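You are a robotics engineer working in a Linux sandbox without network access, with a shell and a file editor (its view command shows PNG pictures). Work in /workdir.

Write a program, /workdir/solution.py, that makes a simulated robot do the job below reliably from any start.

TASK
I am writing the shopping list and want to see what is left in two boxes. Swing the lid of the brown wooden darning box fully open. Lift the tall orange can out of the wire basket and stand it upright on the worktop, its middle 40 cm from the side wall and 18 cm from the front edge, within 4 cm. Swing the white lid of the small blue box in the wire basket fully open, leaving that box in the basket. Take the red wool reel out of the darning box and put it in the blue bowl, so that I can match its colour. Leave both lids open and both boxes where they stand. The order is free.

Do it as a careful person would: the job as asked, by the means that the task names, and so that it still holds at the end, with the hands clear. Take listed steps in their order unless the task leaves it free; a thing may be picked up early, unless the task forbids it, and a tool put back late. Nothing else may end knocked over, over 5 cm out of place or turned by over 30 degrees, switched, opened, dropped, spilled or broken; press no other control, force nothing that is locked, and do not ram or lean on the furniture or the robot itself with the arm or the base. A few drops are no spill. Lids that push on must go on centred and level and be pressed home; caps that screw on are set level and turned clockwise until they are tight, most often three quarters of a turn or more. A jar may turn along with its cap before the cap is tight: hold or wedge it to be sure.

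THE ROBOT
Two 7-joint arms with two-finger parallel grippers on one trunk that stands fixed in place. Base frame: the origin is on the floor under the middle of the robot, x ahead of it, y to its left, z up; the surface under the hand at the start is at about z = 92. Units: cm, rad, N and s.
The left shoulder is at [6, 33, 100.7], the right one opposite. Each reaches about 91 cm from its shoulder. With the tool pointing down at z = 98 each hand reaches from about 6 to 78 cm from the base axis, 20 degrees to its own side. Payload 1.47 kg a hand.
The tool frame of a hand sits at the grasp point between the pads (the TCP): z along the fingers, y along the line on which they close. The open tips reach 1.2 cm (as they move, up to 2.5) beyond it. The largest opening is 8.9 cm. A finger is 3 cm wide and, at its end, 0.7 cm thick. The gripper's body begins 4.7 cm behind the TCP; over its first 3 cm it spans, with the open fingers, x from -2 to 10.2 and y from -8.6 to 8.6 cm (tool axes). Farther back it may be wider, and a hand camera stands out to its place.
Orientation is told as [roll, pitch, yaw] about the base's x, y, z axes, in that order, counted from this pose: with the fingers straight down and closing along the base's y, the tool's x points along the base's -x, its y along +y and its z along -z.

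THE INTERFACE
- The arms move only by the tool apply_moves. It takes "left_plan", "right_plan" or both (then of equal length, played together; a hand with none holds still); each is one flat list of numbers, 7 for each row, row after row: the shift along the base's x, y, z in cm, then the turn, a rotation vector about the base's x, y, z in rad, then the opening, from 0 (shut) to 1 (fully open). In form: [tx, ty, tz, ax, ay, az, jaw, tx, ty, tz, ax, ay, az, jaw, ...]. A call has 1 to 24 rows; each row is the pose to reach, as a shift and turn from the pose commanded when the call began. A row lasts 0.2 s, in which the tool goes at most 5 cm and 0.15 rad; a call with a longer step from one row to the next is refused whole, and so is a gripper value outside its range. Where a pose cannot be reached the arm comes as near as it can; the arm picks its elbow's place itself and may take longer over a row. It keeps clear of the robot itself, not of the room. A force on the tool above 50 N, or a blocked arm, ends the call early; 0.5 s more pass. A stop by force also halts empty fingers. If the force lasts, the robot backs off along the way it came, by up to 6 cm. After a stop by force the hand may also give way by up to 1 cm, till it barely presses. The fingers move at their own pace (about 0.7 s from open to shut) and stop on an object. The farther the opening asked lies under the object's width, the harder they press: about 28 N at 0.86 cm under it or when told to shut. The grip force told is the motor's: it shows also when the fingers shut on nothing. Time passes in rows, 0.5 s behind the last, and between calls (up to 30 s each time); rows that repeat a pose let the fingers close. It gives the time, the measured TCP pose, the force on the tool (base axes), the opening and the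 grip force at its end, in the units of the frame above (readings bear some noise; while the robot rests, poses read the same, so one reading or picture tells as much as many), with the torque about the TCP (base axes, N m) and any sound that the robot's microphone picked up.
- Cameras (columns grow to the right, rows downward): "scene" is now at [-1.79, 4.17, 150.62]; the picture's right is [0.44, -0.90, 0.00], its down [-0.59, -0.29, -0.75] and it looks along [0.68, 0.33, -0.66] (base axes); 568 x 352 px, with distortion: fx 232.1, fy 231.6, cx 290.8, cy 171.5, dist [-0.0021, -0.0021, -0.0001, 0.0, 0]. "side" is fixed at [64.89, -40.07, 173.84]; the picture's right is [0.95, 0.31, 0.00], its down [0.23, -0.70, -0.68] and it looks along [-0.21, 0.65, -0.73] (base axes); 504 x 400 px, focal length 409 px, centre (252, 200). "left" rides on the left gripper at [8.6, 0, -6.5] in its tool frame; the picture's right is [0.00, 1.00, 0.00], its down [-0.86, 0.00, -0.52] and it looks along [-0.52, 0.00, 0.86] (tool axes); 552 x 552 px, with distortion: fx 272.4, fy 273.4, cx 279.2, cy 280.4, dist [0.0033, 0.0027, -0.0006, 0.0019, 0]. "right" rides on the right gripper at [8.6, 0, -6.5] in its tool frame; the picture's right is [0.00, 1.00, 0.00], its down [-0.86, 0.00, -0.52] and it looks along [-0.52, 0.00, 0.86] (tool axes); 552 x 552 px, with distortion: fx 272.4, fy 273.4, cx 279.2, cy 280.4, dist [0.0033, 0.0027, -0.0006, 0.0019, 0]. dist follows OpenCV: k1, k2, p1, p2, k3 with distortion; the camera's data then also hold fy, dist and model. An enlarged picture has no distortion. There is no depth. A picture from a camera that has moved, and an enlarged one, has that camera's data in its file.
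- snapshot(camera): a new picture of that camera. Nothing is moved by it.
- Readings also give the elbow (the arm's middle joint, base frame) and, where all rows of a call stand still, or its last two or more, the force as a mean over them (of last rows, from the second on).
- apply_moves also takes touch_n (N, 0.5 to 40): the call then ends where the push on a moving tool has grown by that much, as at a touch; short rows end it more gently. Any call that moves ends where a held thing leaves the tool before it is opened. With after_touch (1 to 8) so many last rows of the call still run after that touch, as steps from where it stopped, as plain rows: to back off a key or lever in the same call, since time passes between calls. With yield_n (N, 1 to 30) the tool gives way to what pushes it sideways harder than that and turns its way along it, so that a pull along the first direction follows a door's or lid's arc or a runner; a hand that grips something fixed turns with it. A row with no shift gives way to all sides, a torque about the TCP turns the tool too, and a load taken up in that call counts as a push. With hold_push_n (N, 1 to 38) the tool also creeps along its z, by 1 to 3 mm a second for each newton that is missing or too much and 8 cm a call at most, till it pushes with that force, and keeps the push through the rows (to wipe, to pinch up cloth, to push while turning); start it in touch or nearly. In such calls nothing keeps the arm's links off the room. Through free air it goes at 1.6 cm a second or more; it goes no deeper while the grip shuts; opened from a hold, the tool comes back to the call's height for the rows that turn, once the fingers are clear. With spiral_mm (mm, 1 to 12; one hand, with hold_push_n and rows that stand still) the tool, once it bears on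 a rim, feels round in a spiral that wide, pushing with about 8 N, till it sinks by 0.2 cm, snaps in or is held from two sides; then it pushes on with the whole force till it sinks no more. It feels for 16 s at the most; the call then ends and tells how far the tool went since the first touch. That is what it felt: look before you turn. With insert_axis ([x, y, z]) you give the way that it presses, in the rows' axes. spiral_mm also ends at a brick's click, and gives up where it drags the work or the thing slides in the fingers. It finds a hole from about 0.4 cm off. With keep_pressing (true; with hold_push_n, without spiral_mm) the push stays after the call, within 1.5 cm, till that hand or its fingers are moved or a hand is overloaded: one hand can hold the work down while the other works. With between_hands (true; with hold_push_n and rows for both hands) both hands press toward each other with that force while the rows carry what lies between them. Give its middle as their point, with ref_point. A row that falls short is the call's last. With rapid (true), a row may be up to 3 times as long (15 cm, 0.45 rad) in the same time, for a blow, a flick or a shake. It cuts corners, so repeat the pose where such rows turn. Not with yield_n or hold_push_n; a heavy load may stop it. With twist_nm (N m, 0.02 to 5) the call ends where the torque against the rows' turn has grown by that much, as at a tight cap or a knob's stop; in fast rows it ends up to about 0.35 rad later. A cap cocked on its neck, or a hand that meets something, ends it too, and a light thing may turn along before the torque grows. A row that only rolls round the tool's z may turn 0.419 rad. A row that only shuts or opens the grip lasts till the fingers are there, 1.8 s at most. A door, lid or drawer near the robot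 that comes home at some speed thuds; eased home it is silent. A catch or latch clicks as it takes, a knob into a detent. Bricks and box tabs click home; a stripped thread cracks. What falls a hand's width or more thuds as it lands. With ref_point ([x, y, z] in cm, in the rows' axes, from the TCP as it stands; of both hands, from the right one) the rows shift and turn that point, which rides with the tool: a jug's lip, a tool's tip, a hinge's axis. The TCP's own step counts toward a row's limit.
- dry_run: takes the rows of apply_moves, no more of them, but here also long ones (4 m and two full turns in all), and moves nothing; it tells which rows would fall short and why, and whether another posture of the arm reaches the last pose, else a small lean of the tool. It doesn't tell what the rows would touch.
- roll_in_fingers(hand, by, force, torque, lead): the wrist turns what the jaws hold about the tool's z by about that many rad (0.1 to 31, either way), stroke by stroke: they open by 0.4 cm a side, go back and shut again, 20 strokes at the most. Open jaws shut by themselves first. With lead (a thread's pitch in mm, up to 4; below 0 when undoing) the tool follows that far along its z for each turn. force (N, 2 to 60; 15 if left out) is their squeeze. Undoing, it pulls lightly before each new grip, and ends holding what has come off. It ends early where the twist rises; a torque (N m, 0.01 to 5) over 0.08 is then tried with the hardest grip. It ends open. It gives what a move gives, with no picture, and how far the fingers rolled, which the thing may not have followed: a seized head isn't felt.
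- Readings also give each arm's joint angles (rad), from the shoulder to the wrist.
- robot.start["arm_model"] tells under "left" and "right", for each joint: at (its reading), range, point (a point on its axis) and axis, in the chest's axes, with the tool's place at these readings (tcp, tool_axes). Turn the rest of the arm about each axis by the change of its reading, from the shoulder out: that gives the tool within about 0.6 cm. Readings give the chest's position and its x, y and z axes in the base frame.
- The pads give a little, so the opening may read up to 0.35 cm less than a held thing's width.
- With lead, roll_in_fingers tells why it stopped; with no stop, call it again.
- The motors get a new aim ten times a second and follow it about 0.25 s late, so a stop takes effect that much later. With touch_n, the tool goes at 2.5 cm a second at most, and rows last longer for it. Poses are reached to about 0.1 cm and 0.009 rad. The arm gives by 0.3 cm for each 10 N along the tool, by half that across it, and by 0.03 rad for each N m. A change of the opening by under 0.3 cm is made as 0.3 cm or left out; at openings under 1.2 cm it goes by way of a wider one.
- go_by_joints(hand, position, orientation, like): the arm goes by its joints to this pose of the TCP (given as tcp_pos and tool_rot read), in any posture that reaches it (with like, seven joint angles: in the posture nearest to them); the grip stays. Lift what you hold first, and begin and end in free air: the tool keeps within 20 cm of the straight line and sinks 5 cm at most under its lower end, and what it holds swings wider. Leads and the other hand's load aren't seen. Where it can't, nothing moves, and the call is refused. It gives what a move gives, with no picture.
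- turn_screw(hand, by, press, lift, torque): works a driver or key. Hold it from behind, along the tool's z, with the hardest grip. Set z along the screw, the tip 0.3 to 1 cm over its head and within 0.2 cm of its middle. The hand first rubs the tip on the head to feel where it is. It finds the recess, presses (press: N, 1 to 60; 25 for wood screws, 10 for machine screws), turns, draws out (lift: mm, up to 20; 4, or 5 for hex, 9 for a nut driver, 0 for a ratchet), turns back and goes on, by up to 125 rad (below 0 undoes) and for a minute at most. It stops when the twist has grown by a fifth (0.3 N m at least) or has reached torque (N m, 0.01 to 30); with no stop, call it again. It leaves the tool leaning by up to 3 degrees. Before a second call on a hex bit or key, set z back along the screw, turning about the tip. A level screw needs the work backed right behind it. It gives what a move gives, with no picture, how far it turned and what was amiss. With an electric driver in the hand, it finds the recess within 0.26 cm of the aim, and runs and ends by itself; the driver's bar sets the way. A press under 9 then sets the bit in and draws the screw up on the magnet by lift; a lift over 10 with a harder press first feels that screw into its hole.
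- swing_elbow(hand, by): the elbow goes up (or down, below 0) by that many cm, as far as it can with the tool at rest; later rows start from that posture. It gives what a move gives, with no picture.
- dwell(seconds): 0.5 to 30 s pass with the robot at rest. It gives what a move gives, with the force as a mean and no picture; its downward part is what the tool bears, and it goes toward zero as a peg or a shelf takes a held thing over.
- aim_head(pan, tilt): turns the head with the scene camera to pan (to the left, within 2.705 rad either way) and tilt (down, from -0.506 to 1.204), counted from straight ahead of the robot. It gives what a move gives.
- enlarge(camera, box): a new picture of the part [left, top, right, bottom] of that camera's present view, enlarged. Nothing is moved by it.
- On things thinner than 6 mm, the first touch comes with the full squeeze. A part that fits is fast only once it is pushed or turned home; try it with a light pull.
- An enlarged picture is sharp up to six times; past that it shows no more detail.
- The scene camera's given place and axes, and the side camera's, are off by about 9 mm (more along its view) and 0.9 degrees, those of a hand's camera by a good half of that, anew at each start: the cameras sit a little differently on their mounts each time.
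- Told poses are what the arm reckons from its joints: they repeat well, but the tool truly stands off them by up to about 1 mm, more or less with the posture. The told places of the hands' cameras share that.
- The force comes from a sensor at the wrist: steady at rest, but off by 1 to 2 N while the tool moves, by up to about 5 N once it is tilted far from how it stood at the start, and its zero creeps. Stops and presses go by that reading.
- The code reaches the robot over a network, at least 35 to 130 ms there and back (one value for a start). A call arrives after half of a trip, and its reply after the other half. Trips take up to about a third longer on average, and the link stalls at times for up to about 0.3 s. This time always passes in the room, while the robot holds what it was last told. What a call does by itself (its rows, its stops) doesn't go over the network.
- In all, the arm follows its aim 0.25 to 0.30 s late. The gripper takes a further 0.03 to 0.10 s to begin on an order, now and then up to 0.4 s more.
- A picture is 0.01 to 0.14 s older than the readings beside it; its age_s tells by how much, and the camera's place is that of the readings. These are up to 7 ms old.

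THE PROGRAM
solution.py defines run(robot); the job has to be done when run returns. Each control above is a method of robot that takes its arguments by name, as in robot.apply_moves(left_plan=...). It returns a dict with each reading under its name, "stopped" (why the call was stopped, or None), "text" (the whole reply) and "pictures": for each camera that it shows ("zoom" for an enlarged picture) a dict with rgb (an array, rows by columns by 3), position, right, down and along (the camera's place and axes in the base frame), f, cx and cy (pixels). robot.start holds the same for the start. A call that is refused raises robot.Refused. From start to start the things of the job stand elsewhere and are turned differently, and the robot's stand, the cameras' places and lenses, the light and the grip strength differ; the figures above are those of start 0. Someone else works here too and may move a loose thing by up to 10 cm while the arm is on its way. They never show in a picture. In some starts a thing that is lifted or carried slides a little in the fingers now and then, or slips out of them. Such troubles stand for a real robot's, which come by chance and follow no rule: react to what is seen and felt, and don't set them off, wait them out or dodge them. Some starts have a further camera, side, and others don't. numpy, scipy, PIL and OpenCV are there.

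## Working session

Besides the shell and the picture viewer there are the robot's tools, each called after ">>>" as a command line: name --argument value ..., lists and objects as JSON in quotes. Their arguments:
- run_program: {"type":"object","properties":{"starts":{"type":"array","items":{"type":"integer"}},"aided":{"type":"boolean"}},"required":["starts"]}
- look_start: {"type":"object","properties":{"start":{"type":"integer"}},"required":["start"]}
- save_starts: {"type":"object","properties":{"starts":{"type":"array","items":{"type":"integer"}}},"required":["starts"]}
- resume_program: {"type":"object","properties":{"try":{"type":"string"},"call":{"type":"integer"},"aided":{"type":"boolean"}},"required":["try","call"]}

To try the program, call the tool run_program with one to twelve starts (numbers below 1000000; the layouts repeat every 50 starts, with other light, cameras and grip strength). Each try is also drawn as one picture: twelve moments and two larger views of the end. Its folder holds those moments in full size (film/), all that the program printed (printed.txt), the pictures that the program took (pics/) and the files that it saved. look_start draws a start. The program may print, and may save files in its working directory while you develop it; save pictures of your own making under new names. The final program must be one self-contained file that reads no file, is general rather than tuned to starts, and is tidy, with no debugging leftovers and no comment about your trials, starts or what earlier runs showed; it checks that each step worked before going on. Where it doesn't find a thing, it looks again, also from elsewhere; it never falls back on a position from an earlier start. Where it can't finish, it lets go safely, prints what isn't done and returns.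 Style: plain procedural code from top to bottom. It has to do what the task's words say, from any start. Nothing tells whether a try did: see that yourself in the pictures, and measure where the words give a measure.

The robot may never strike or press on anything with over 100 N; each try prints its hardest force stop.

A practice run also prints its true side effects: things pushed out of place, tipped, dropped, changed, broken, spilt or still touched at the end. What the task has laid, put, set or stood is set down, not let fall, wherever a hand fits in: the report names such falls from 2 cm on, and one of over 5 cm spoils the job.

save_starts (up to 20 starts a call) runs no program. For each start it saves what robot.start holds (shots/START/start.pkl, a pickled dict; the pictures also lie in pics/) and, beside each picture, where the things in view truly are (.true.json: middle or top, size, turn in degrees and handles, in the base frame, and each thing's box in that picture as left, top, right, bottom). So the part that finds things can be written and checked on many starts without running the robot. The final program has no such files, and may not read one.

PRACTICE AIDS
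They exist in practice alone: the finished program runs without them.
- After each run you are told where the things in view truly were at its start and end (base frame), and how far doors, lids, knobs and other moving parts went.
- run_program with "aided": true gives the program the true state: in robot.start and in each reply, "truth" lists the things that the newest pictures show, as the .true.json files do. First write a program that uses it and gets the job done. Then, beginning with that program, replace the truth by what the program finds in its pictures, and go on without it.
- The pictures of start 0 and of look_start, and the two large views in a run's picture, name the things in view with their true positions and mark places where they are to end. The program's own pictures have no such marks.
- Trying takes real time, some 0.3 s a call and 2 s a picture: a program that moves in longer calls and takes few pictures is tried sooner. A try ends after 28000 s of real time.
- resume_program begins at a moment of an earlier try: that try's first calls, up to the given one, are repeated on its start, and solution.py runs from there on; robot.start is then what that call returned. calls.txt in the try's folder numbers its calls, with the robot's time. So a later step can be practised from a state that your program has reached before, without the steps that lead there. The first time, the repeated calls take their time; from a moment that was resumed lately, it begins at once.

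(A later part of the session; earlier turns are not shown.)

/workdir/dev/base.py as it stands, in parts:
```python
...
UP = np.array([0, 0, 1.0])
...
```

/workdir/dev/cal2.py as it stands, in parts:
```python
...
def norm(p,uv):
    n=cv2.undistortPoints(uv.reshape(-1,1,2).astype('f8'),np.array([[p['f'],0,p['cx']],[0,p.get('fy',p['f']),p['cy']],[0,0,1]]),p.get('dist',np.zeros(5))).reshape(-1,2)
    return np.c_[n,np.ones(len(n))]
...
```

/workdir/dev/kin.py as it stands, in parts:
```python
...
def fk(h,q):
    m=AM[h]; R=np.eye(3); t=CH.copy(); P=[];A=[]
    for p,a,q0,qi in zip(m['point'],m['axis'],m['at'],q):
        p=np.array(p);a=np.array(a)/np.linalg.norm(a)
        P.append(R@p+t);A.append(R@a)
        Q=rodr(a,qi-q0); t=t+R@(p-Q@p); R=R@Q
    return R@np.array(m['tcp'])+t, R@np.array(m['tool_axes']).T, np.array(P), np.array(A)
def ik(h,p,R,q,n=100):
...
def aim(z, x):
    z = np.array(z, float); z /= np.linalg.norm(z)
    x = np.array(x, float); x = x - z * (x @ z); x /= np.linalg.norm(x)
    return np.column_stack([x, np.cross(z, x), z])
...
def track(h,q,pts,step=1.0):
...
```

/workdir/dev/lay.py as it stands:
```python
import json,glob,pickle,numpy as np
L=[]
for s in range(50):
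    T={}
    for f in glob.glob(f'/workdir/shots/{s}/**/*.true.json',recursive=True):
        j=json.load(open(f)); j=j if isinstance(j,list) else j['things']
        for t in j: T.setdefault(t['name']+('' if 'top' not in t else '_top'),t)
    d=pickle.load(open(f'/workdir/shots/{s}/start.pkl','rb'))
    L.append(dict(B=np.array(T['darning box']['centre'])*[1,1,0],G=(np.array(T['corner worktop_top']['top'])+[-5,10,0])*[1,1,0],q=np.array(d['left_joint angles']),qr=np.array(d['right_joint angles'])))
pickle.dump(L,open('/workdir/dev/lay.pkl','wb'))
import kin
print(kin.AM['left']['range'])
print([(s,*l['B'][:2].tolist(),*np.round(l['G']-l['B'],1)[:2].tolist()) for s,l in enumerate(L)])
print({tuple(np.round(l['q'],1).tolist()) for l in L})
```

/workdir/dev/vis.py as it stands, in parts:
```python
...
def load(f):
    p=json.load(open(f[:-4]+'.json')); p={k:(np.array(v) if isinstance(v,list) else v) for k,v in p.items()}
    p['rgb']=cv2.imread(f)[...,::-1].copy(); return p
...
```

```bash
cd /workdir/dev; sed -i "s/G=(np.array(T\['corner worktop_top'\]\['top'\])+\[-5,10,0\])\*\[1,1,0\]/G=(np.array(T.get('corner worktop_top',{'top':[50,20,0]})['top'])+[-5,10,0])*[1,1,0]/" lay.py; python3 lay.py
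```

```text
[[-3.05433, 3.05433], [-2.02458, 2.05949], [-3.05433, 3.05433], [-0.05236, 3.15905], [-3.05433, 3.05433], [-1.65806, 3.10669], [-3.05433, 3.05433]]
[(0, 52.0, 4.0, -7.0, 26.0), (1, 48.9, 13.0, 1.1, 22.0), (2, 36.5, 3.0, 3.5, 22.0), (3, 52.0, 0.5, -7.0, 29.5), (4, 52.0, 0.1, -7.0, 29.9), (5, 52.0, 8.6, -7.0, 26.4), (6, 52.0, -2.0, -7.0, 32.0), (7, 51.9, 13.0, -1.9, 22.0), (8, 37.4, 3.0, 2.6, 22.0), (9, 57.0, 0.8, -7.0, 29.2), (10, 57.0, 7.0, -7.0, 28.0), (11, 52.0, 10.3, -7.0, 19.7), (12, 52.0, 3.2, -7.0, 31.8), (13, 47.0, 9.4, -7.0, 25.6), (14, 57.0, 6.2, -7.0, 28.8), (15, 41.1, 3.0, -1.1, 22.0), (16, 50.4, 8.0, -0.4, 22.0), (17, 47.0, -0.5, -7.0, 25.5), (18, 57.0, 3.8, -7.0, 26.2), (19, 43.0, 13.0, -3.0, 22.0), (20, 36.3, 3.0, 3.7, 22.0), (21, 46.6, 8.0, 3.4, 22.0), (22, 45.9, 8.0, -0.9, 22.0), (23, 46.4, 8.0, 3.6, 22.0), (24, 57.0, 1.1, -7.0, 28.9), (25, 43.1, 3.0, -3.1, 22.0), (26, 38.1, 8.0, 1.9, 22.0), (27, 52.0, 6.7, -7.0, 28.3), (28, 57.0, 3.3, -7.0, 26.7), (29, 47.9, 13.0, -2.9, 22.0), (30, 57.0, -1.7, -7.0, 31.7), (31, 44.0, 8.0, 1.0, 22.0), (32, 52.0, 3.0, -7.0, 32.0), (33, 47.0, 0.2, -7.0, 29.8), (34, 57.0, 5.1, -7.0, 24.9), (35, 45.8, 8.0, -0.8, 22.0), (36, 43.0, 13.0, 2.0, 17.0), (37, 52.0, 4.5, -7.0, 25.5), (38, 52.0, -1.5, -7.0, 31.5), (39, 47.0, 3.5, -7.0, 31.5), (40, 52.0, 4.4, -7.0, 30.6), (41, 43.4, 8.0, 1.6, 22.0), (42, 49.6, 8.0, -4.6, 22.0), (43, 52.3, 13.0, -2.3, 22.0), (44, 45.2, 8.0, -0.2, 22.0), (45, 39.6, 8.0, 0.4, 22.0), (46, 57.0, 7.8, -7.0, 27.2), (47, 47.4, 13.0, -2.4, 17.0), (48, 52.0, 0.3, -7.0, 29.7), (49, 52.0, 0.3, -7.0, 29.7)]
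{(-1.3, -0.4, 0.7, 1.5, 0.3, 2.0, 2.6), (-1.0, -0.7, 0.3, 1.7, 0.2, 2.1, 2.4), (1.0, -0.5, -0.2, 1.3, -0.1, 2.3, -2.4), (1.2, -0.8, -0.3, 1.6, -0.3, 2.3, -2.4), (0.9, -0.6, -0.2, 1.5, -0.1, 2.2, -2.4), (1.3, -0.8, -0.4, 1.5, -0.3, 2.3, -2.3), (1.0, -0.6, -0.3, 1.5, -0.2, 2.2, -2.6), (1.2, -0.8, -0.4, 1.7, -0.3, 2.2, -2.4), (-1.0, -0.5, 0.4, 1.4, 0.2, 2.2, 2.5), (1.3, -0.6, -0.4, 1.4, -0.3, 2.3, -2.4), (-1.0, -0.6, 0.3, 1.5, 0.2, 2.2, 2.6), (-1.1, -0.6, 0.4, 1.6, 0.3, 2.1, 2.5), (0.9, -0.6, -0.3, 1.6, -0.2, 2.0, -2.6), (-1.1, -0.6, 0.5, 1.6, 0.3, 2.1, 2.6), (-1.0, -0.6, 0.3, 1.5, 0.2, 2.2, 2.5), (1.0, -0.4, -0.2, 1.2, -0.1, 2.3, -2.4), (1.2, -0.6, -0.4, 1.6, -0.3, 2.1, -2.4), (1.0, -0.5, -0.2, 1.2, -0.1, 2.4, -2.4), (-1.4, -0.4, 0.7, 1.4, 0.2, 2.0, 2.4), (1.2, -0.7, -0.3, 1.4, -0.3, 2.4, -2.4), (1.0, -0.6, -0.3, 1.6, -0.2, 2.1, -2.5), (1.2, -0.7, -0.4, 1.7, -0.3, 2.1, -2.4), (1.0, -0.6, -0.2, 1.3, -0.1, 2.3, -2.4), (1.0, -0.6, -0.1, 1.2, -0.1, 2.4, -2.4), (-0.8, -0.5, 0.2, 1.6, 0.1, 2.0, 2.6), (1.0, -0.6, -0.1, 1.4, -0.1, 2.3, -2.4), (0.9, -0.4, -0.1, 1.2, -0.1, 2.3, -2.4), (-1.0, -0.5, 0.4, 1.5, 0.2, 2.1, 2.5), (1.0, -0.7, -0.3, 1.7, -0.2, 2.1, -2.5), (-1.0, -0.5, 0.3, 1.5, 0.2, 2.1, 2.5), (0.9, -0.5, -0.2, 1.3, -0.1, 2.3, -2.4), (-1.2, -0.4, 0.6, 1.5, 0.2, 2.0, 2.6), (0.9, -0.5, -0.1, 1.3, -0.1, 2.4, -2.4), (1.3, -0.6, -0.5, 1.6, -0.3, 2.1, -2.4), (1.1, -0.6, -0.3, 1.5, -0.3, 2.2, -2.5), (1.8, -0.8, -0.5, 1.4, -0.5, 2.4, -2.1), (0.9, -0.5, -0.2, 1.4, -0.1, 2.2, -2.4), (-1.2, -0.6, 0.5, 1.6, 0.3, 2.1, 2.6), (1.0, -0.5, -0.2, 1.4, -0.1, 2.3, -2.4), (1.1, -0.8, -0.3, 1.7, -0.3, 2.2, -2.4), (-1.1, -0.4, 0.3, 1.5, 0.1, 2.0, 2.4), (1.2, -0.7, -0.4, 1.5, -0.3, 2.2, -2.4), (1.2, -0.6, -0.4, 1.5, -0.3, 2.2, -2.4), (-1.0, -0.4, 0.4, 1.4, 0.2, 2.2, 2.6), (1.1, -0.8, -0.3, 1.7, -0.3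, 2.2, -2.5), (-0.9, -0.3, 0.2, 1.5, 0.1, 2.0, 2.5), (1.3, -0.8, -0.4, 1.6, -0.3, 2.3, -2.3)}
```

```bash
cd /workdir/dev; cat > clear2.py <<'E'
import numpy as np, itertools, time
from scipy.spatial.transform import Rotation as Rot
np.set_printoptions(precision=2, suppress=True, linewidth=150)
REELS=np.array([(-3.2,-2.8),(-3.1,2.6),(-3.3,8.4),(3.1,-8.5),(3.2,-2.7),(3.2,2.5),(3.2,8.3)])
W=5.5
TIP=np.array([(x,s*(W/2+o),-d) for s in(-1,1) for x in(-1.5,-.7,0,.7,1.5) for o,d in((0,0),(0.7,0),(1.35,1))])
KN=np.array([(x*h,s*(W/2+o),-d) for s in(-1,1) for x in(-1,1) for o,d,h in((1.35,1,1.5),(1.35,4.2,1.5),(2.2,5,1.5),(2.5,5.3,1.2),(2.8,5.55,1),(3.1,5.8,1),(3.4,6.1,1),(3.7,6.4,1),(4.8,7.4,1))])
def run(bite,push):
    G=np.array(list(itertools.product(np.radians(np.arange(0,90,4)),np.radians([-6,-4,-2,0,2,4,6]),(-.4,0,.4))))
    R=Rot.from_euler('XZ',np.c_[G[:,1]*0+np.pi,-(G[:,0]+np.pi/2)]).as_matrix()@Rot.from_euler('x',G[:,1:2]).as_matrix()
    off=R[:,:,0]*G[:,2:]; off[:,2]+=94.1-bite
    T=np.einsum('gij,pj->gpi',R,TIP)+off[:,None]; K=np.einsum('gij,pj->gpi',R,KN)+off[:,None]
    res=[]
    for cx in np.arange(-2.4,0.1,0.2):
        for cy in np.arange(-8.6,-6,0.2):
            c=np.array([cx,cy]); O=REELS.copy(); d=O-c; n=np.linalg.norm(d,axis=1)
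            if n.min()<4.78-push: continue
            O+=d/n[:,None]*np.clip(4.78-n,0,None)[:,None]
            wall=np.maximum((np.array([7,11.5])-np.abs(K[...,:2]+c)).min(-1),K[...,2]-99).min(1)
            nb=np.maximum(np.linalg.norm(T[...,None,:2]+c-O,axis=-1).min(-1)-2.39,np.where(T[...,2]>94.2,9,-9)).min(1)
            s=np.minimum(wall,nb); i=s.argmax(); res.append((s[i],cx,cy,*np.degrees(G[i,:2]),G[i,2],wall[i],nb[i],*R[i,:,1]))
    res=np.array(res); print('bite',bite,'push',push); print(res[np.argsort(-res[:,0])[:3]])
for b in (0.7,0.85,1.2):
    for p in (0,0.4): run(b,p)
E
python3 clear2.py
```

```text
bite 0.7 push 0
[[ 0.28 -1.8  -7.4  40.    4.    0.4   0.31  0.28  0.76  0.64 -0.07]
 [ 0.24 -2.   -7.6  36.    6.    0.4   0.28  0.24  0.8   0.58 -0.1 ]
 [ 0.23 -1.8  -7.6  40.    6.    0.4   0.23  0.36  0.76  0.64 -0.1 ]]
bite 0.7 push 0.4
[[ 0.4  -1.4  -7.   40.    2.    0.4   0.4   0.45  0.77  0.64 -0.03]
 [ 0.4  -1.6  -7.   40.    2.    0.4   0.4   0.48  0.77  0.64 -0.03]
 [ 0.39 -1.6  -7.2  40.    2.    0.4   0.39  0.43  0.77  0.64 -0.03]]
bite 0.85 push 0
[[ 0.28 -1.8  -7.4  40.    4.    0.4   0.31  0.28  0.76  0.64 -0.07]
 [ 0.24 -2.   -7.6  36.    6.    0.4   0.28  0.24  0.8   0.58 -0.1 ]
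 [ 0.23 -1.8  -7.6  40.    6.    0.4   0.23  0.36  0.76  0.64 -0.1 ]]
bite 0.85 push 0.4
[[ 0.32 -2.2  -7.2  40.    6.    0.    0.32  0.42  0.76  0.64 -0.1 ]
 [ 0.31 -2.   -7.2  40.    6.    0.    0.32  0.31  0.76  0.64 -0.1 ]
 [ 0.28 -2.   -7.4  36.    6.    0.4   0.28  0.35  0.8   0.58 -0.1 ]]
bite 1.2 push 0
[[ 0.27 -1.8  -7.4  40.    6.    0.4   0.29  0.27  0.76  0.64 -0.1 ]
 [ 0.23 -1.8  -7.6  40.    6.    0.4   0.23  0.36  0.76  0.64 -0.1 ]
 [ 0.23 -1.6  -7.6  40.    6.    0.4   0.23  0.24  0.76  0.64 -0.1 ]]
bite 1.2 push 0.4
[[ 0.28 -2.2  -7.2  40.    6.    0.    0.28  0.42  0.76  0.64 -0.1 ]
 [ 0.28 -2.   -7.2  40.    6.    0.    0.28  0.31  0.76  0.64 -0.1 ]
 [ 0.27 -1.8  -7.4  40.    6.    0.4   0.29  0.27  0.76  0.64 -0.1 ]]
```

```bash
cd /workdir/dev; cat > seq.py <<'E'
from kin import *
import sys
L=pickle.load(open('lay.pkl','rb')); UP=np.array([0,0,1.]); SH=np.array([6,33,100.7]); rad=np.radians
def tip_reach(w): return np.sqrt(5.5**2-(w/2-0.89)**2)-3.0
def fork_pose(hinge, back, th, phi, r, n, w):
    side = np.cross(UP, back); R = aim(np.cos(phi) * back - np.sin(phi) * UP, -side)
    tip = hinge + r * (-np.cos(th) * back + np.sin(th) * UP) + n * (np.sin(th) * back + np.cos(th) * UP)
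    return tip - R[:, 2] * tip_reach(w) - R[:, 1] * w / 2, R
def hd(a): return np.array([np.cos(a),np.sin(a),0])
def pitched(yaw,p): return aim(hd(yaw)*np.cos(p)-UP*np.sin(p),UP+hd(yaw)*0.01+hd(yaw)*np.sin(p)) 
def az(p): return np.arctan2(p[1]-33,p[0]-6)
X=np.array([1.,0,0])
def seq(B,G):
    DOWN=pitched(0,rad(59)); H=B+[7.5,3,99.2]; RR=aim((-0.08,-0.067,-1),(0.64,-0.77,0)); r=B+[-1.8,-7.4,0]; bowl=B+[14,20,0]; can=B+[27.6,44.1,0]; C=B+[24.1,51,97.4]
    s={}
    s['lidview']=[(B+[-5,0,114],DOWN)]
    p,R=fork_pose(H,X,0,rad(50),15.15,-1.8,3.6)
    s['fork']=[(p+[-2,0,10],R),(p+[-2,0,0],R),(p,R)]+[fork_pose(H,X,rad(t),rad(50+8*t/105),13.5,-.2,3.6) for t in range(15,110,15)]
    p,R=s['fork'][-1]; s['out']=[(p+[-1,0,5],R),(p+[-10,0,5],R)]
    s['top']=[(B+[-4,0,109.3],DOWN)]
    s['obl']=[(B+[-3,2,106],pitched(rad(-80),rad(28)))]
    s['reel']=[(r+[0,3,106],RR),(r+[0,0,102],RR),(r+[0,0,95],RR),(r+[0,0,102.8],RR)]
    RB=pitched(az(bowl),rad(80))
    s['carry']=[(B+[-1.5,8,103],RR),(B+[0,20,103],RB),(bowl+[0,0,101],RB),(bowl+[0,0,95],RB),(bowl+[-4,0,106],RB)]
    a=az(can); RC=pitched(a,rad(20)); p=can+[0,0,106.5]
    s['can']=[(p-RC[:,2]*14,RC),(p,RC),(p+[0,0,6],RC),(p+[0,-10,6],RC),(p+[0,-10,1],RC)]
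    RG=pitched(rad(-70),rad(20))
    s['goal']=[(B+[max(6,G[0]-B[0]+5),33,107.5],pitched(rad(-40),rad(20))),(G+[0,0,107.5],RG),(G+[0,0,106],RG),(G+[0,0,106]-RG[:,2]*8,RG)]
    p,R=fork_pose(C,X,rad(24),rad(40),8.4,-1.5,3.6)
    s['cview']=[(G+[0,10,122],RG),(C+[-12,-2,16],pitched(0,rad(40)))]
    s['cfork']=[(p+[-3,0,4],R),(p,R)]+[fork_pose(C,X,rad(t),rad(40),7.5,-.2,3.6) for t in range(30,115,20)]
    return s
if __name__=='__main__':
  res={}
  for i in (0,1,7,9,13,19,20,26,30,33,46):
    B,G=L[i]['B'],L[i]['G']
    q=ik('left',np.array([44,30,130.]),pitched(0,rad(59)),[0,-.3,0,1.9,0,1,0])
    for k,pts in seq(B,G).items():
        Q=track('left',q,pts,2.0)
        if Q is None: res.setdefault(k,[]).append((i,'FAIL')); q=ik('left',*pts[-1],q,300) if ik('left',*pts[-1],q,300) is not None else q; continue
        q=Q[-1]; P=np.array([fk('left',a)[2] for a in Q])
        res.setdefault(k,[]).append((i,q,'elb y',P[:,3,1].min().round(),P[:,3,1].max().round(),'z',P[:,3,2].min().round(),'wall',(G[1]+40-P[:,:,1].max()).round(),'q4',Q[:,3].min().round(1),Q[:,3].max().round(1),'dq',np.abs(np.diff(Q,axis=0)).max().round(2)))
  for k in res:
    if len(sys.argv)>1 and k not in sys.argv: continue
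    print(k)
    for r in res[k]: print('  ',*r)
E
python3 seq.py
```

```text
lidview
   0 [-0.   -0.31  0.65  1.97 -0.17  0.99  0.73] elb y 30.0 33.0 z 128.0 wall 36.0 q4 1.8 2.0 dq 0.05
   1 [ 0.05 -0.58  0.43  2.22 -0.01  0.97  0.48] elb y 31.0 33.0 z 127.0 wall 41.0 q4 1.8 2.2 dq 0.05
   7 [ 0.03 -0.48  0.43  2.16 -0.05  0.94  0.48] elb y 31.0 33.0 z 128.0 wall 41.0 q4 1.8 2.2 dq 0.05
   9 [ 0.03 -0.05  0.69  1.76 -0.37  1.03  0.85] elb y 30.0 33.0 z 128.0 wall 37.0 q4 1.8 1.9 dq 0.06
   13 [ 0.05 -0.58  0.52  2.19 -0.    1.    0.56] elb y 31.0 33.0 z 127.0 wall 41.0 q4 1.8 2.2 dq 0.05
   19 [ 0.09 -0.77  0.44  2.32  0.07  1.06  0.47] elb y 32.0 33.0 z 125.0 wall 40.0 q4 1.8 2.3 dq 0.06
   20 [ 0.08 -0.77  0.7   2.18  0.13  1.16  0.71] elb y 31.0 33.0 z 125.0 wall 30.0 q4 1.8 2.2 dq 0.05
   26 [ 0.11 -0.83  0.57  2.28  0.12  1.14  0.59] elb y 32.0 33.0 z 124.0 wall 35.0 q4 1.8 2.3 dq 0.05
   30 [ 0.05  0.04  0.74  1.68 -0.45  1.07  0.93] elb y 29.0 33.0 z 128.0 wall 37.0 q4 1.7 1.9 dq 0.07
   33 [-0.02 -0.37  0.77  1.98 -0.13  1.04  0.81] elb y 29.0 33.0 z 128.0 wall 36.0 q4 1.8 2.0 dq 0.06
   46 [ 0.01 -0.22  0.53  1.94 -0.2   0.94  0.64] elb y 30.0 33.0 z 128.0 wall 42.0 q4 1.8 2.0 dq 0.05
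fork
   0 [ 0.23  0.15  0.31  1.53 -0.38  1.   -0.92] elb y 29.0 35.0 z 128.0 wall 32.0 q4 1.5 2.6 dq 0.08
   1 [ 0.4  -0.09 -0.03  1.82 -0.25  0.9  -1.1 ] elb y 32.0 40.0 z 124.0 wall 32.0 q4 1.8 2.8 dq 0.08
   7 [ 0.35  0.01 -0.01  1.71 -0.23  0.9  -1.13] elb y 31.0 39.0 z 126.0 wall 34.0 q4 1.7 2.8 dq 0.08
   9 [ 0.17  0.42  0.5   1.19 -0.55  1.13 -0.86] elb y 28.0 32.0 z 126.0 wall 35.0 q4 1.2 2.4 dq 0.1
   13 [ 0.37 -0.1   0.08  1.82 -0.28  0.93 -1.  ] elb y 31.0 40.0 z 125.0 wall 32.0 q4 1.8 2.8 dq 0.07
   19 [ 0.46 -0.27 -0.03  2.   -0.29  0.92 -1.03] elb y 32.0 44.0 z 120.0 wall 29.0 q4 2.0 2.9 dq 0.08
   20 [ 0.39 -0.29  0.28  1.98 -0.31  1.01 -0.79] elb y 31.0 42.0 z 123.0 wall 19.0 q4 2.0 2.7 dq 0.06
   26 [ 0.44 -0.34  0.12  2.04 -0.3   0.97 -0.89] elb y 32.0 45.0 z 121.0 wall 22.0 q4 2.0 2.8 dq 0.06
   30 [ 0.19  0.5   0.58  1.09 -0.64  1.2  -0.81] elb y 27.0 31.0 z 124.0 wall 36.0 q4 1.1 2.3 dq 0.11
   33 [ 0.24  0.08  0.41  1.62 -0.41  1.03 -0.8 ] elb y 29.0 35.0 z 128.0 wall 31.0 q4 1.6 2.5 dq 0.07
   46 [ 0.21  0.26  0.24  1.4  -0.34  1.   -1.03] elb y 29.0 34.0 z 128.0 wall 38.0 q4 1.4 2.5 dq 0.09
out
   0 [ 0.26 -0.13  0.34  1.7  -0.29  1.11 -0.9 ] elb y 29.0 31.0 z 129.0 wall 36.0 q4 1.4 1.7 dq 0.07
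   1 [ 0.43 -0.37  0.03  1.94 -0.26  1.08 -1.04] elb y 32.0 35.0 z 130.0 wall 38.0 q4 1.7 1.9 dq 0.06
   7 [ 0.39 -0.28  0.04  1.86 -0.24  1.06 -1.07] elb y 31.0 34.0 z 130.0 wall 39.0 q4 1.6 1.9 dq 0.07
   9 [ 0.12  0.1   0.54  1.45 -0.41  1.17 -0.84] elb y 27.0 29.0 z 125.0 wall 37.0 q4 1.0 1.5 dq 0.11
   13 [ 0.41 -0.37  0.13  1.93 -0.26  1.11 -0.96] elb y 32.0 35.0 z 130.0 wall 38.0 q4 1.7 1.9 dq 0.06
   19 [ 0.5  -0.54  0.05  2.06 -0.28  1.14 -0.97] elb y 34.0 38.0 z 129.0 wall 35.0 q4 1.9 2.1 dq 0.05
   20 [ 0.45 -0.51  0.34  1.99 -0.24  1.23 -0.75] elb y 33.0 36.0 z 129.0 wall 26.0 q4 1.8 2.0 dq 0.05
   26 [ 0.5  -0.57  0.2   2.06 -0.25  1.21 -0.85] elb y 34.0 38.0 z 128.0 wall 29.0 q4 1.9 2.1 dq 0.05
   30 [ 0.1   0.18  0.65  1.37 -0.5   1.22 -0.77] elb y 25.0 29.0 z 124.0 wall 37.0 q4 0.9 1.4 dq 0.13
   33 [ 0.27 -0.19  0.43  1.73 -0.3   1.16 -0.79] elb y 29.0 31.0 z 130.0 wall 36.0 q4 1.5 1.7 dq 0.06
   46 [ 0.22 -0.05  0.27  1.62 -0.27  1.08 -1.01] elb y 29.0 31.0 z 128.0 wall 42.0 q4 1.2 1.6 dq 0.09
top
   0 [ 0.14 -0.25  0.53  2.08 -0.27  0.87  0.82] elb y 31.0 31.0 z 130.0 wall 36.0 q4 1.7 2.1 dq 0.04
   1 [ 0.16 -0.53  0.36  2.33 -0.11  0.83  0.57] elb y 33.0 35.0 z 128.0 wall 38.0 q4 2.0 2.3 dq 0.04
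   7 [ 0.16 -0.43  0.33  2.26 -0.16  0.81  0.58] elb y 33.0 34.0 z 129.0 wall 39.0 q4 1.9 2.3 dq 0.04
   9 [ 0.17 -0.01  0.54  1.86 -0.43  0.91  0.91] elb y 29.0 30.0 z 129.0 wall 37.0 q4 1.5 1.9 dq 0.04
   13 [ 0.15 -0.53  0.46  2.3  -0.1   0.86  0.65] elb y 32.0 35.0 z 128.0 wall 38.0 q4 1.9 2.3 dq 0.04
   19 [ 0.17 -0.73  0.41  2.44 -0.    0.92  0.55] elb y 34.0 38.0 z 126.0 wall 35.0 q4 2.1 2.4 dq 0.04
   20 [ 0.15 -0.73  0.7   2.31  0.08  1.02  0.78] elb y 32.0 36.0 z 125.0 wall 26.0 q4 2.0 2.3 dq 0.04
   26 [ 0.18 -0.79  0.57  2.41  0.07  1.    0.66] elb y 33.0 38.0 z 124.0 wall 30.0 q4 2.1 2.4 dq 0.04
   30 [ 0.18  0.06  0.59  1.79 -0.49  0.96  0.98] elb y 29.0 29.0 z 129.0 wall 37.0 q4 1.4 1.8 dq 0.04
   33 [ 0.11 -0.3   0.68  2.09 -0.24  0.92  0.91] elb y 30.0 31.0 z 130.0 wall 35.0 q4 1.7 2.1 dq 0.04
   46 [ 0.16 -0.17  0.4   2.03 -0.3   0.82  0.72] elb y 31.0 31.0 z 130.0 wall 41.0 q4 1.6 2.0 dq 0.04
obl
   0 [ 1.47 -0.46 -1.06  2.33  0.93  0.63 -1.73] elb y 31.0 44.0 z 128.0 wall 24.0 q4 2.1 2.5 dq 0.09
   1 [ 1.35 -0.92 -1.11  2.5   0.27  0.63 -1.35] elb y 33.0 55.0 z 120.0 wall 19.0 q4 2.4 2.6 dq 0.06
   7 [ 1.41 -0.8  -1.17  2.39  0.42  0.67 -1.48] elb y 33.0 53.0 z 123.0 wall 21.0 q4 2.3 2.5 dq 0.07
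   9 [ 0.49  0.   -0.2   2.09  1.31  0.96 -1.89] elb y 30.0 32.0 z 130.0 wall 35.0 q4 1.9 2.2 dq 0.12
   13 [ 1.39 -0.93 -1.05  2.57  0.28  0.52 -1.29] elb y 33.0 55.0 z 120.0 wall 19.0 q4 2.3 2.7 dq 0.06
   19 [ 1.19 -1.09 -0.98  2.69  0.14  0.62 -1.2 ] elb y 34.0 58.0 z 117.0 wall 17.0 q4 2.5 2.8 dq 0.05
   20 [ 1.34 -1.04 -0.75  2.86  0.22  0.29 -1.  ] elb y 33.0 57.0 z 119.0 wall 7.0 q4 2.3 2.9 dq 0.06
   26 [ 1.2  -1.13 -0.82  2.84  0.18  0.47 -1.07] elb y 34.0 58.0 z 117.0 wall 12.0 q4 2.4 2.9 dq 0.05
   30 [ 0.35  0.03 -0.    2.06  1.33  0.91 -1.87] elb y 29.0 31.0 z 130.0 wall 36.0 q4 1.8 2.2 dq 0.12
   33 [ 1.66 -0.74 -1.05  2.51  0.53  0.31 -1.36] elb y 31.0 50.0 z 124.0 wall 17.0 q4 2.1 2.6 dq 0.08
   46 [ 0.83 -0.05 -0.7   2.13  1.22  1.07 -1.93] elb y 31.0 36.0 z 130.0 wall 37.0 q4 2.1 2.3 dq 0.1
reel
   0 [ 1.18  0.43 -0.7   1.39  0.38  1.46 -0.41] elb y 19.0 43.0 z 125.0 wall 25.0 q4 1.4 2.3 dq 0.06
   1 [ 1.23  0.1  -0.72  1.77  0.17  1.34 -0.41] elb y 26.0 55.0 z 121.0 wall 20.0 q4 1.7 2.5 dq 0.05
   7 [ 1.24  0.24 -0.83  1.65  0.27  1.38 -0.51] elb y 23.0 52.0 z 123.0 wall 22.0 q4 1.6 2.4 dq 0.05
   9 [ 0.72  0.64 -0.15  0.98  0.19  1.56 -0.28] elb y 19.0 31.0 z 121.0 wall 37.0 q4 1.0 2.1 dq 0.09
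   13 [ 1.23  0.11 -0.65  1.75  0.17  1.33 -0.33] elb y 26.0 55.0 z 121.0 wall 20.0 q4 1.7 2.6 dq 0.05
   19 [ 1.11 -0.1  -0.48  1.96  0.06  1.29 -0.26] elb y 31.0 57.0 z 118.0 wall 18.0 q4 1.9 2.7 dq 0.05
   20 [ 1.12 -0.03 -0.24  1.9   0.1   1.27 -0.03] elb y 28.0 56.0 z 120.0 wall 8.0 q4 1.9 2.8 dq 0.05
   26 [ 1.07 -0.12 -0.29  1.99  0.07  1.27 -0.11] elb y 31.0 57.0 z 117.0 wall 13.0 q4 2.0 2.8 dq 0.06
   30 [ 0.67  0.74 -0.01  0.81  0.11  1.62 -0.21] elb y 18.0 31.0 z 119.0 wall 37.0 q4 0.8 2.1 dq 0.12
   33 [ 1.3   0.37 -0.68  1.48  0.33  1.41 -0.29] elb y 19.0 49.0 z 125.0 wall 18.0 q4 1.5 2.5 dq 0.06
   46 [ 0.92  0.49 -0.53  1.27  0.33  1.49 -0.48] elb y 20.0 34.0 z 124.0 wall 40.0 q4 1.3 2.1 dq 0.06
carry
   0 [ 0.99  0.25 -0.95  1.62  0.23  1.2  -0.14] elb y 21.0 38.0 z 125.0 wall 31.0 q4 1.5 2.1 dq 0.1
   1 [ 0.92  0.04 -0.94  1.79  0.04  1.15 -0.03] elb y 27.0 41.0 z 127.0 wall 34.0 q4 1.7 2.2 dq 0.1
   7 [ 0.91  0.23 -1.02  1.66  0.23  1.19 -0.15] elb y 25.0 40.0 z 125.0 wall 35.0 q4 1.6 2.1 dq 0.11
   9 [ 0.48  0.39 -0.37  1.34  0.15  1.26 -0.07] elb y 20.0 31.0 z 122.0 wall 37.0 q4 1.1 1.9 dq 0.11
   13 [ 0.95 -0.05 -0.86  1.86 -0.05  1.14  0.04] elb y 28.0 42.0 z 128.0 wall 33.0 q4 1.8 2.3 dq 0.09
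   19 [ 0.73 -0.22 -0.66  2.01 -0.16  1.14  0.13] elb y 32.0 43.0 z 128.0 wall 32.0 q4 2.0 2.4 dq 0.08
   20 [ 0.74 -0.4  -0.41  2.18 -0.19  1.16  0.18] elb y 31.0 44.0 z 126.0 wall 19.0 q4 2.0 2.5 dq 0.06
   26 [ 0.66 -0.37 -0.46  2.15 -0.2   1.16  0.17] elb y 34.0 43.0 z 126.0 wall 25.0 q4 2.0 2.5 dq 0.07
   30 [ 0.4   0.4  -0.22  1.31  0.09  1.27 -0.04] elb y 20.0 31.0 z 121.0 wall 37.0 q4 0.9 1.9 dq 0.11
   33 [ 1.17  0.03 -0.94  1.8   0.02  1.15  0.  ] elb y 21.0 41.0 z 127.0 wall 27.0 q4 1.5 2.2 dq 0.09
   46 [ 0.66  0.41 -0.75  1.39  0.31  1.27 -0.17] elb y 21.0 33.0 z 122.0 wall 41.0 q4 1.3 1.9 dq 0.1
can
   0 FAIL
   1 FAIL
   7 [ 0.43  0.61 -0.91  1.73 -0.67 -0.34  1.07] elb y 29.0 40.0 z 122.0 wall 20.0 q4 1.5 2.2 dq 0.26
   9 [ 0.32  0.62 -0.38  1.59  0.28 -0.24 -0.02] elb y 28.0 36.0 z 121.0 wall 27.0 q4 1.4 2.1 dq 0.23
   13 [ 2.32 -0.33 -2.44  1.78 -2.17  0.25  2.03] elb y 35.0 46.0 z 125.0 wall 21.0 q4 1.6 2.3 dq 0.64
   19 [-0.62  0.31  0.68  2.04  0.86 -0.6  -0.82] elb y 29.0 44.0 z 126.0 wall 23.0 q4 1.9 2.5 dq 0.68
   20 [-1.54 -0.38  1.4   2.47 -0.1  -0.48  0.47] elb y 23.0 42.0 z 126.0 wall 21.0 q4 2.2 2.7 dq 0.27
   26 [-1.96 -0.18  1.9   2.37  0.38 -0.49 -0.09] elb y 26.0 41.0 z 127.0 wall 22.0 q4 2.2 2.6 dq 0.27
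   30 [ 0.38  0.62 -0.46  1.61  0.06 -0.24  0.22] elb y 27.0 35.0 z 122.0 wall 29.0 q4 1.4 2.1 dq 0.13
   33 [ 2.4  -0.31 -2.39  1.81 -2.17  0.26  2.04] elb y 32.0 44.0 z 126.0 wall 22.0 q4 1.7 2.3 dq 0.43
   46 [ 0.18  0.65 -0.22  1.46  0.89 -0.23 -0.67] elb y 27.0 40.0 z 120.0 wall 26.0 q4 1.3 2.0 dq 0.49
goal
   0 [-1.23  0.31  0.58  1.96 -2.18 -1.51  0.9 ] elb y 31.0 44.0 z 125.0 wall 8.0 q4 1.9 2.1 dq 0.15
   1 [-0.89  0.5   0.21  1.61 -2.14 -1.63  0.97] elb y 32.0 47.0 z 124.0 wall 8.0 q4 1.6 2.1 dq 0.15
   7 [-0.89  0.5   0.21  1.61 -2.14 -1.63  0.97] elb y 29.0 47.0 z 123.0 wall 8.0 q4 1.6 1.9 dq 0.11
   9 [-1.85  1.79  1.99  2.24 -0.6   1.16 -0.83] elb y 30.0 63.0 z 96.0 wall 7.0 q4 1.7 2.3 dq 0.13
   13 [ 1.24 -1.11 -1.42  1.86 -3.02 -1.25  1.69] elb y 40.0 59.0 z 114.0 wall 9.0 q4 1.8 2.0 dq 0.14
   19 [-2.18  1.85  2.03  2.34 -0.43  1.37 -0.91] elb y 38.0 60.0 z 94.0 wall 12.0 q4 2.1 2.5 dq 0.19
   20 [-1.16  0.05  0.44  2.27 -2.09 -1.57  0.76] elb y 24.0 38.0 z 129.0 wall 8.0 q4 2.3 2.6 dq 0.12
   26 [-2.38  1.45  2.    2.5  -0.05  1.14 -1.22] elb y 31.0 58.0 z 106.0 wall 12.0 q4 2.4 2.7 dq 0.12
   30 [-1.1   0.45  0.56  1.76 -2.19 -1.46  1.02] elb y 29.0 47.0 z 123.0 wall 8.0 q4 1.7 1.9 dq 0.13
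   33 [ 1.22 -1.12 -1.34  2.01 -3.02 -1.12  1.75] elb y 39.0 59.0 z 115.0 wall 9.0 q4 1.8 2.1 dq 0.15
   46 [-2.01  1.43  1.88  2.15 -0.19  1.15 -1.19] elb y 33.0 62.0 z 106.0 wall 13.0 q4 1.5 2.3 dq 0.19
cview
   0 FAIL
   1 FAIL
   7 FAIL
   9 [-1.61  0.74  1.64  1.81 -0.99  0.59  0.31] elb y 53.0 63.0 z 97.0 wall 7.0 q4 1.8 2.2 dq 0.07
   13 [ 1.86 -0.43 -2.23  1.28 -3.02 -0.82  2.54] elb y 46.0 59.0 z 115.0 wall 5.0 q4 1.3 1.8 dq 0.1
   19 [-2.17  0.96  1.91  2.04 -0.85  0.68 -0.04] elb y 55.0 62.0 z 96.0 wall 8.0 q4 2.0 2.3 dq 0.06
   20 FAIL
   26 [-2.72  0.67  2.26  2.32 -0.18  0.48 -0.43] elb y 43.0 58.0 z 107.0 wall 9.0 q4 2.1 2.5 dq 0.06
   30 FAIL
   33 [ 1.69 -0.24 -1.97  1.53 -3.02 -0.7   2.7 ] elb y 41.0 59.0 z 115.0 wall 6.0 q4 1.5 2.0 dq 0.12
   46 [-1.57  0.49  1.35  1.76 -0.3   0.44 -0.24] elb y 48.0 61.0 z 107.0 wall 9.0 q4 1.7 2.1 dq 0.07
cfork
   0 FAIL
   1 FAIL
   7 FAIL
   9 [-1.02  1.11  1.43  1.22 -1.29  0.75 -1.31] elb y 53.0 58.0 z 113.0 wall 12.0 q4 1.2 1.9 dq 0.07
   13 FAIL
   19 [-1.59  1.18  1.67  1.63 -1.25  0.77 -1.47] elb y 55.0 60.0 z 111.0 wall 10.0 q4 1.6 2.1 dq 0.05
   20 [-0.88  0.3   0.36  1.52 -2.58 -0.65  0.66] elb y 32.0 42.0 z 127.0 wall 3.0 q4 1.5 2.1 dq 0.09
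   26 [-1.84  0.7   1.55  1.98 -0.71  0.37 -1.62] elb y 43.0 53.0 z 120.0 wall 11.0 q4 2.0 2.4 dq 0.07
   30 FAIL
   33 [ 2.6  -0.69 -2.82  0.88 -3.02 -0.77  1.15] elb y 41.0 45.0 z 120.0 wall 15.0 q4 0.9 1.7 dq 0.12
   46 [-0.97  1.03  1.18  1.08 -0.89  0.66 -1.6 ] elb y 48.0 55.0 z 114.0 wall 15.0 q4 1.1 1.8 dq 0.09
```

```bash
cd /workdir/dev; cat > seq2.py <<'E'
from seq import *
def seq2(B,G,yaw,pit,gy):
    bowl=B+[14,20,0]; can=B+[27.6,44.1,0]; C=B+[24.1,51,97.4]; s={}
    RC=pitched(yaw,pit); p=can+[0,0,106.5]
    s['can']=[(p-hd(yaw)*14+[0,0,8],pitched(yaw,rad(40))),(p-RC[:,2]*9,RC),(p,RC),(p+[0,0,6],RC),(p+[0,-10,6],RC),(p+[0,-10,1],RC)]
    RG=pitched(gy,pit)
    s['goal']=[(B+[G[0]-B[0]+2,33,107.5],RG),(G+[0,0,107.5],RG),(G+[0,0,106],RG),(G+[0,0,106]-RG[:,2]*8,RG),(G+[0,0,122]-hd(gy)*10,pitched(gy,rad(40)))]
    p,R=fork_pose(C,X,rad(24),rad(45),8.4,-1.5,3.6)
    s['cview']=[(C+[-12,-4,24],pitched(0,rad(59))),(C+[-10,-2,14],pitched(0,rad(59)))]
    s['cfork']=[(p+[-3,0,8],R),(p+[-2,0,0],R),(p,R)]+[fork_pose(C,X,rad(t),rad(45),7.5,-.2,3.6) for t in range(30,115,20)]
    return s
for yaw,pit,gy in ((35,20,70),(45,20,70),(40,25,70)):
  print('==',yaw,pit,gy)
  for i in (1,7,9,13,19,20,30,46):
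    B,G=L[i]['B'],L[i]['G']; bowl=B+[14,20,0]
    q=ik('left',bowl+[-4,0,106],pitched(az(bowl),rad(80)),[-az(bowl),-.3,0,1.9,0,1,0]); o=[]
    for k,pts in seq2(B,G,rad(yaw),rad(pit),rad(gy)).items():
        Q=track('left',q,pts,2.0)
        if Q is None: o.append(k+' FAIL'); break
        q=Q[-1]; P=np.array([fk('left',a)[2] for a in Q])
        o.append(f"{k} ey {P[:,3,1].min():.0f}-{P[:,3,1].max():.0f} ez {P[:,3,2].min():.0f} q4 {Q[:,3].min():.1f} q6 {Q[:,5].min():.1f} dq {np.abs(np.diff(Q,axis=0)).max():.2f} |")
    print(i,*o)
E
python3 seq2.py
```

```text
== 35 20 70
1 can ey 33-38 ez 125 q4 1.6 q6 0.2 dq 0.16 | goal ey 31-34 ez 127 q4 1.7 q6 0.5 dq 0.07 | cview ey 32-37 ez 128 q4 1.3 q6 0.9 dq 0.12 | cfork ey 35-37 ez 122 q4 1.3 q6 0.6 dq 0.07 |
7 can ey 33-37 ez 123 q4 1.4 q6 0.2 dq 0.15 | goal ey 31-34 ez 126 q4 1.6 q6 0.4 dq 0.07 | cview ey 32-38 ez 126 q4 1.2 q6 0.9 dq 0.14 | cfork ey 34-39 ez 120 q4 1.1 q6 0.6 dq 0.08 |
9 can ey 28-32 ez 121 q4 1.3 q6 0.3 dq 0.10 | goal ey 27-32 ez 123 q4 1.4 q6 0.6 dq 0.08 | cview ey 31-37 ez 126 q4 1.2 q6 1.0 dq 0.13 | cfork ey 31-34 ez 120 q4 1.1 q6 0.4 dq 0.08 |
13 can ey 33-37 ez 127 q4 1.7 q6 0.3 dq 0.14 | goal ey 31-34 ez 128 q4 1.9 q6 0.6 dq 0.07 | cview ey 32-39 ez 128 q4 1.5 q6 1.0 dq 0.23 | cfork ey 31-38 ez 123 q4 1.5 q6 0.5 dq 0.24 |
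19 can ey 32-39 ez 128 q4 1.8 q6 0.2 dq 0.20 | goal ey 26-35 ez 127 q4 1.9 q6 0.5 dq 0.07 | cview ey 29-39 ez 127 q4 1.6 q6 0.9 dq 0.14 | cfork ey 35-48 ez 125 q4 1.6 q6 0.4 dq 0.18 |
20 can ey 19-34 ez 127 q4 2.1 q6 0.0 dq 0.27 | goal ey 17-22 ez 122 q4 1.7 q6 0.3 dq 0.08 | cview ey 21-37 ez 126 q4 1.7 q6 0.8 dq 0.07 | cfork ey 37-46 ez 124 q4 2.1 q6 0.3 dq 0.10 |
30 can ey 27-31 ez 121 q4 1.3 q6 0.4 dq 0.09 | goal ey 26-31 ez 122 q4 1.4 q6 0.6 dq 0.07 | cview ey 30-37 ez 127 q4 1.2 q6 1.0 dq 0.13 | cfork ey 30-33 ez 120 q4 1.2 q6 0.4 dq 0.08 |
46 can ey 30-35 ez 120 q4 1.3 q6 0.2 dq 0.13 | goal ey 29-34 ez 123 q4 1.4 q6 0.4 dq 0.08 | cview ey 31-39 ez 124 q4 1.0 q6 0.9 dq 0.21 | cfork ey 33-38 ez 117 q4 0.9 q6 0.6 dq 0.11 |
== 45 20 70
1 can ey 33-36 ez 125 q4 1.5 q6 0.4 dq 0.10 | goal ey 31-33 ez 127 q4 1.7 q6 0.7 dq 0.07 | cview ey 32-37 ez 128 q4 1.3 q6 0.9 dq 0.13 | cfork ey 34-37 ez 122 q4 1.3 q6 0.6 dq 0.07 |
7 can ey 32-36 ez 123 q4 1.4 q6 0.4 dq 0.09 | goal ey 31-34 ez 125 q4 1.6 q6 0.6 dq 0.07 | cview ey 33-38 ez 126 q4 1.2 q6 0.9 dq 0.16 | cfork ey 34-38 ez 120 q4 1.1 q6 0.7 dq 0.08 |
9 can ey 26-30 ez 119 q4 1.1 q6 0.5 dq 0.07 | goal ey 25-32 ez 121 q4 1.3 q6 0.8 dq 0.08 | cview ey 30-38 ez 126 q4 1.2 q6 1.0 dq 0.18 | cfork ey 30-34 ez 120 q4 1.1 q6 0.4 dq 0.08 |
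13 can ey 33-36 ez 126 q4 1.7 q6 0.5 dq 0.09 | goal ey 32-33 ez 128 q4 1.8 q6 0.8 dq 0.07 | cview ey 33-42 ez 128 q4 1.5 q6 0.9 dq 0.41 | cfork ey 41-51 ez 122 q4 1.5 q6 0.3 dq 0.11 |
19 can ey 32-37 ez 128 q4 1.8 q6 0.5 dq 0.11 | goal ey 29-34 ez 127 q4 1.9 q6 0.7 dq 0.07 | cview ey 30-40 ez 127 q4 1.6 q6 1.0 dq 0.19 | cfork ey 34-50 ez 124 q4 1.6 q6 0.3 dq 0.12 |
20 can ey 28-34 ez 129 q4 2.1 q6 0.6 dq 0.10 | goal ey 24-31 ez 127 q4 1.7 q6 0.9 dq 0.07 | cview ey 26-40 ez 126 q4 1.7 q6 0.8 dq 0.09 | cfork ey 41-50 ez 121 q4 2.1 q6 0.4 dq 0.08 |
30 can ey 25-30 ez 119 q4 1.1 q6 0.6 dq 0.07 | goal ey 24-31 ez 120 q4 1.3 q6 0.8 dq 0.09 | cview ey 29-38 ez 126 q4 1.2 q6 1.0 dq 0.17 | cfork ey 29-33 ez 120 q4 1.2 q6 0.4 dq 0.08 |
46 can ey 29-33 ez 119 q4 1.2 q6 0.4 dq 0.08 | goal ey 27-35 ez 122 q4 1.3 q6 0.6 dq 0.09 | cview ey 30-39 ez 124 q4 1.0 q6 1.0 dq 0.28 | cfork ey 32-38 ez 117 q4 0.9 q6 0.6 dq 0.11 |
== 40 25 70
1 can ey 33-37 ez 125 q4 1.5 q6 0.3 dq 0.12 | goal ey 31-34 ez 127 q4 1.7 q6 0.6 dq 0.08 | cview ey 32-37 ez 128 q4 1.3 q6 0.9 dq 0.12 | cfork ey 35-37 ez 122 q4 1.3 q6 0.6 dq 0.07 |
7 can ey 33-37 ez 123 q4 1.4 q6 0.3 dq 0.11 | goal ey 32-34 ez 126 q4 1.6 q6 0.5 dq 0.08 | cview ey 32-38 ez 126 q4 1.2 q6 0.9 dq 0.14 | cfork ey 34-39 ez 120 q4 1.1 q6 0.6 dq 0.08 |
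9 can ey 27-31 ez 121 q4 1.2 q6 0.5 dq 0.07 | goal ey 26-33 ez 122 q4 1.3 q6 0.7 dq 0.08 | cview ey 31-37 ez 126 q4 1.2 q6 1.0 dq 0.14 | cfork ey 31-34 ez 120 q4 1.1 q6 0.4 dq 0.08 |
13 can ey 33-37 ez 127 q4 1.7 q6 0.4 dq 0.11 | goal ey 32-34 ez 128 q4 1.8 q6 0.6 dq 0.08 | cview ey 32-40 ez 128 q4 1.5 q6 1.0 dq 0.28 | cfork ey 33-47 ez 125 q4 1.6 q6 0.3 dq 0.18 |
19 can ey 32-38 ez 128 q4 1.8 q6 0.3 dq 0.14 | goal ey 28-35 ez 127 q4 1.9 q6 0.6 dq 0.08 | cview ey 29-39 ez 127 q4 1.6 q6 1.0 dq 0.15 | cfork ey 35-48 ez 125 q4 1.6 q6 0.3 dq 0.15 |
20 can ey 27-34 ez 129 q4 2.1 q6 0.4 dq 0.13 | goal ey 22-30 ez 126 q4 1.7 q6 0.7 dq 0.08 | cview ey 24-39 ez 126 q4 1.7 q6 0.8 dq 0.08 | cfork ey 39-48 ez 122 q4 2.1 q6 0.3 dq 0.08 |
30 can ey 26-30 ez 120 q4 1.1 q6 0.5 dq 0.07 | goal ey 26-32 ez 121 q4 1.3 q6 0.7 dq 0.08 | cview ey 30-37 ez 127 q4 1.2 q6 1.0 dq 0.14 | cfork ey 30-33 ez 120 q4 1.2 q6 0.4 dq 0.08 |
46 can ey 30-34 ez 120 q4 1.2 q6 0.4 dq 0.08 | goal ey 29-35 ez 122 q4 1.4 q6 0.5 dq 0.08 | cview ey 31-39 ez 124 q4 1.0 q6 0.9 dq 0.20 | cfork ey 33-38 ez 117 q4 0.9 q6 0.6 dq 0.11 |
```

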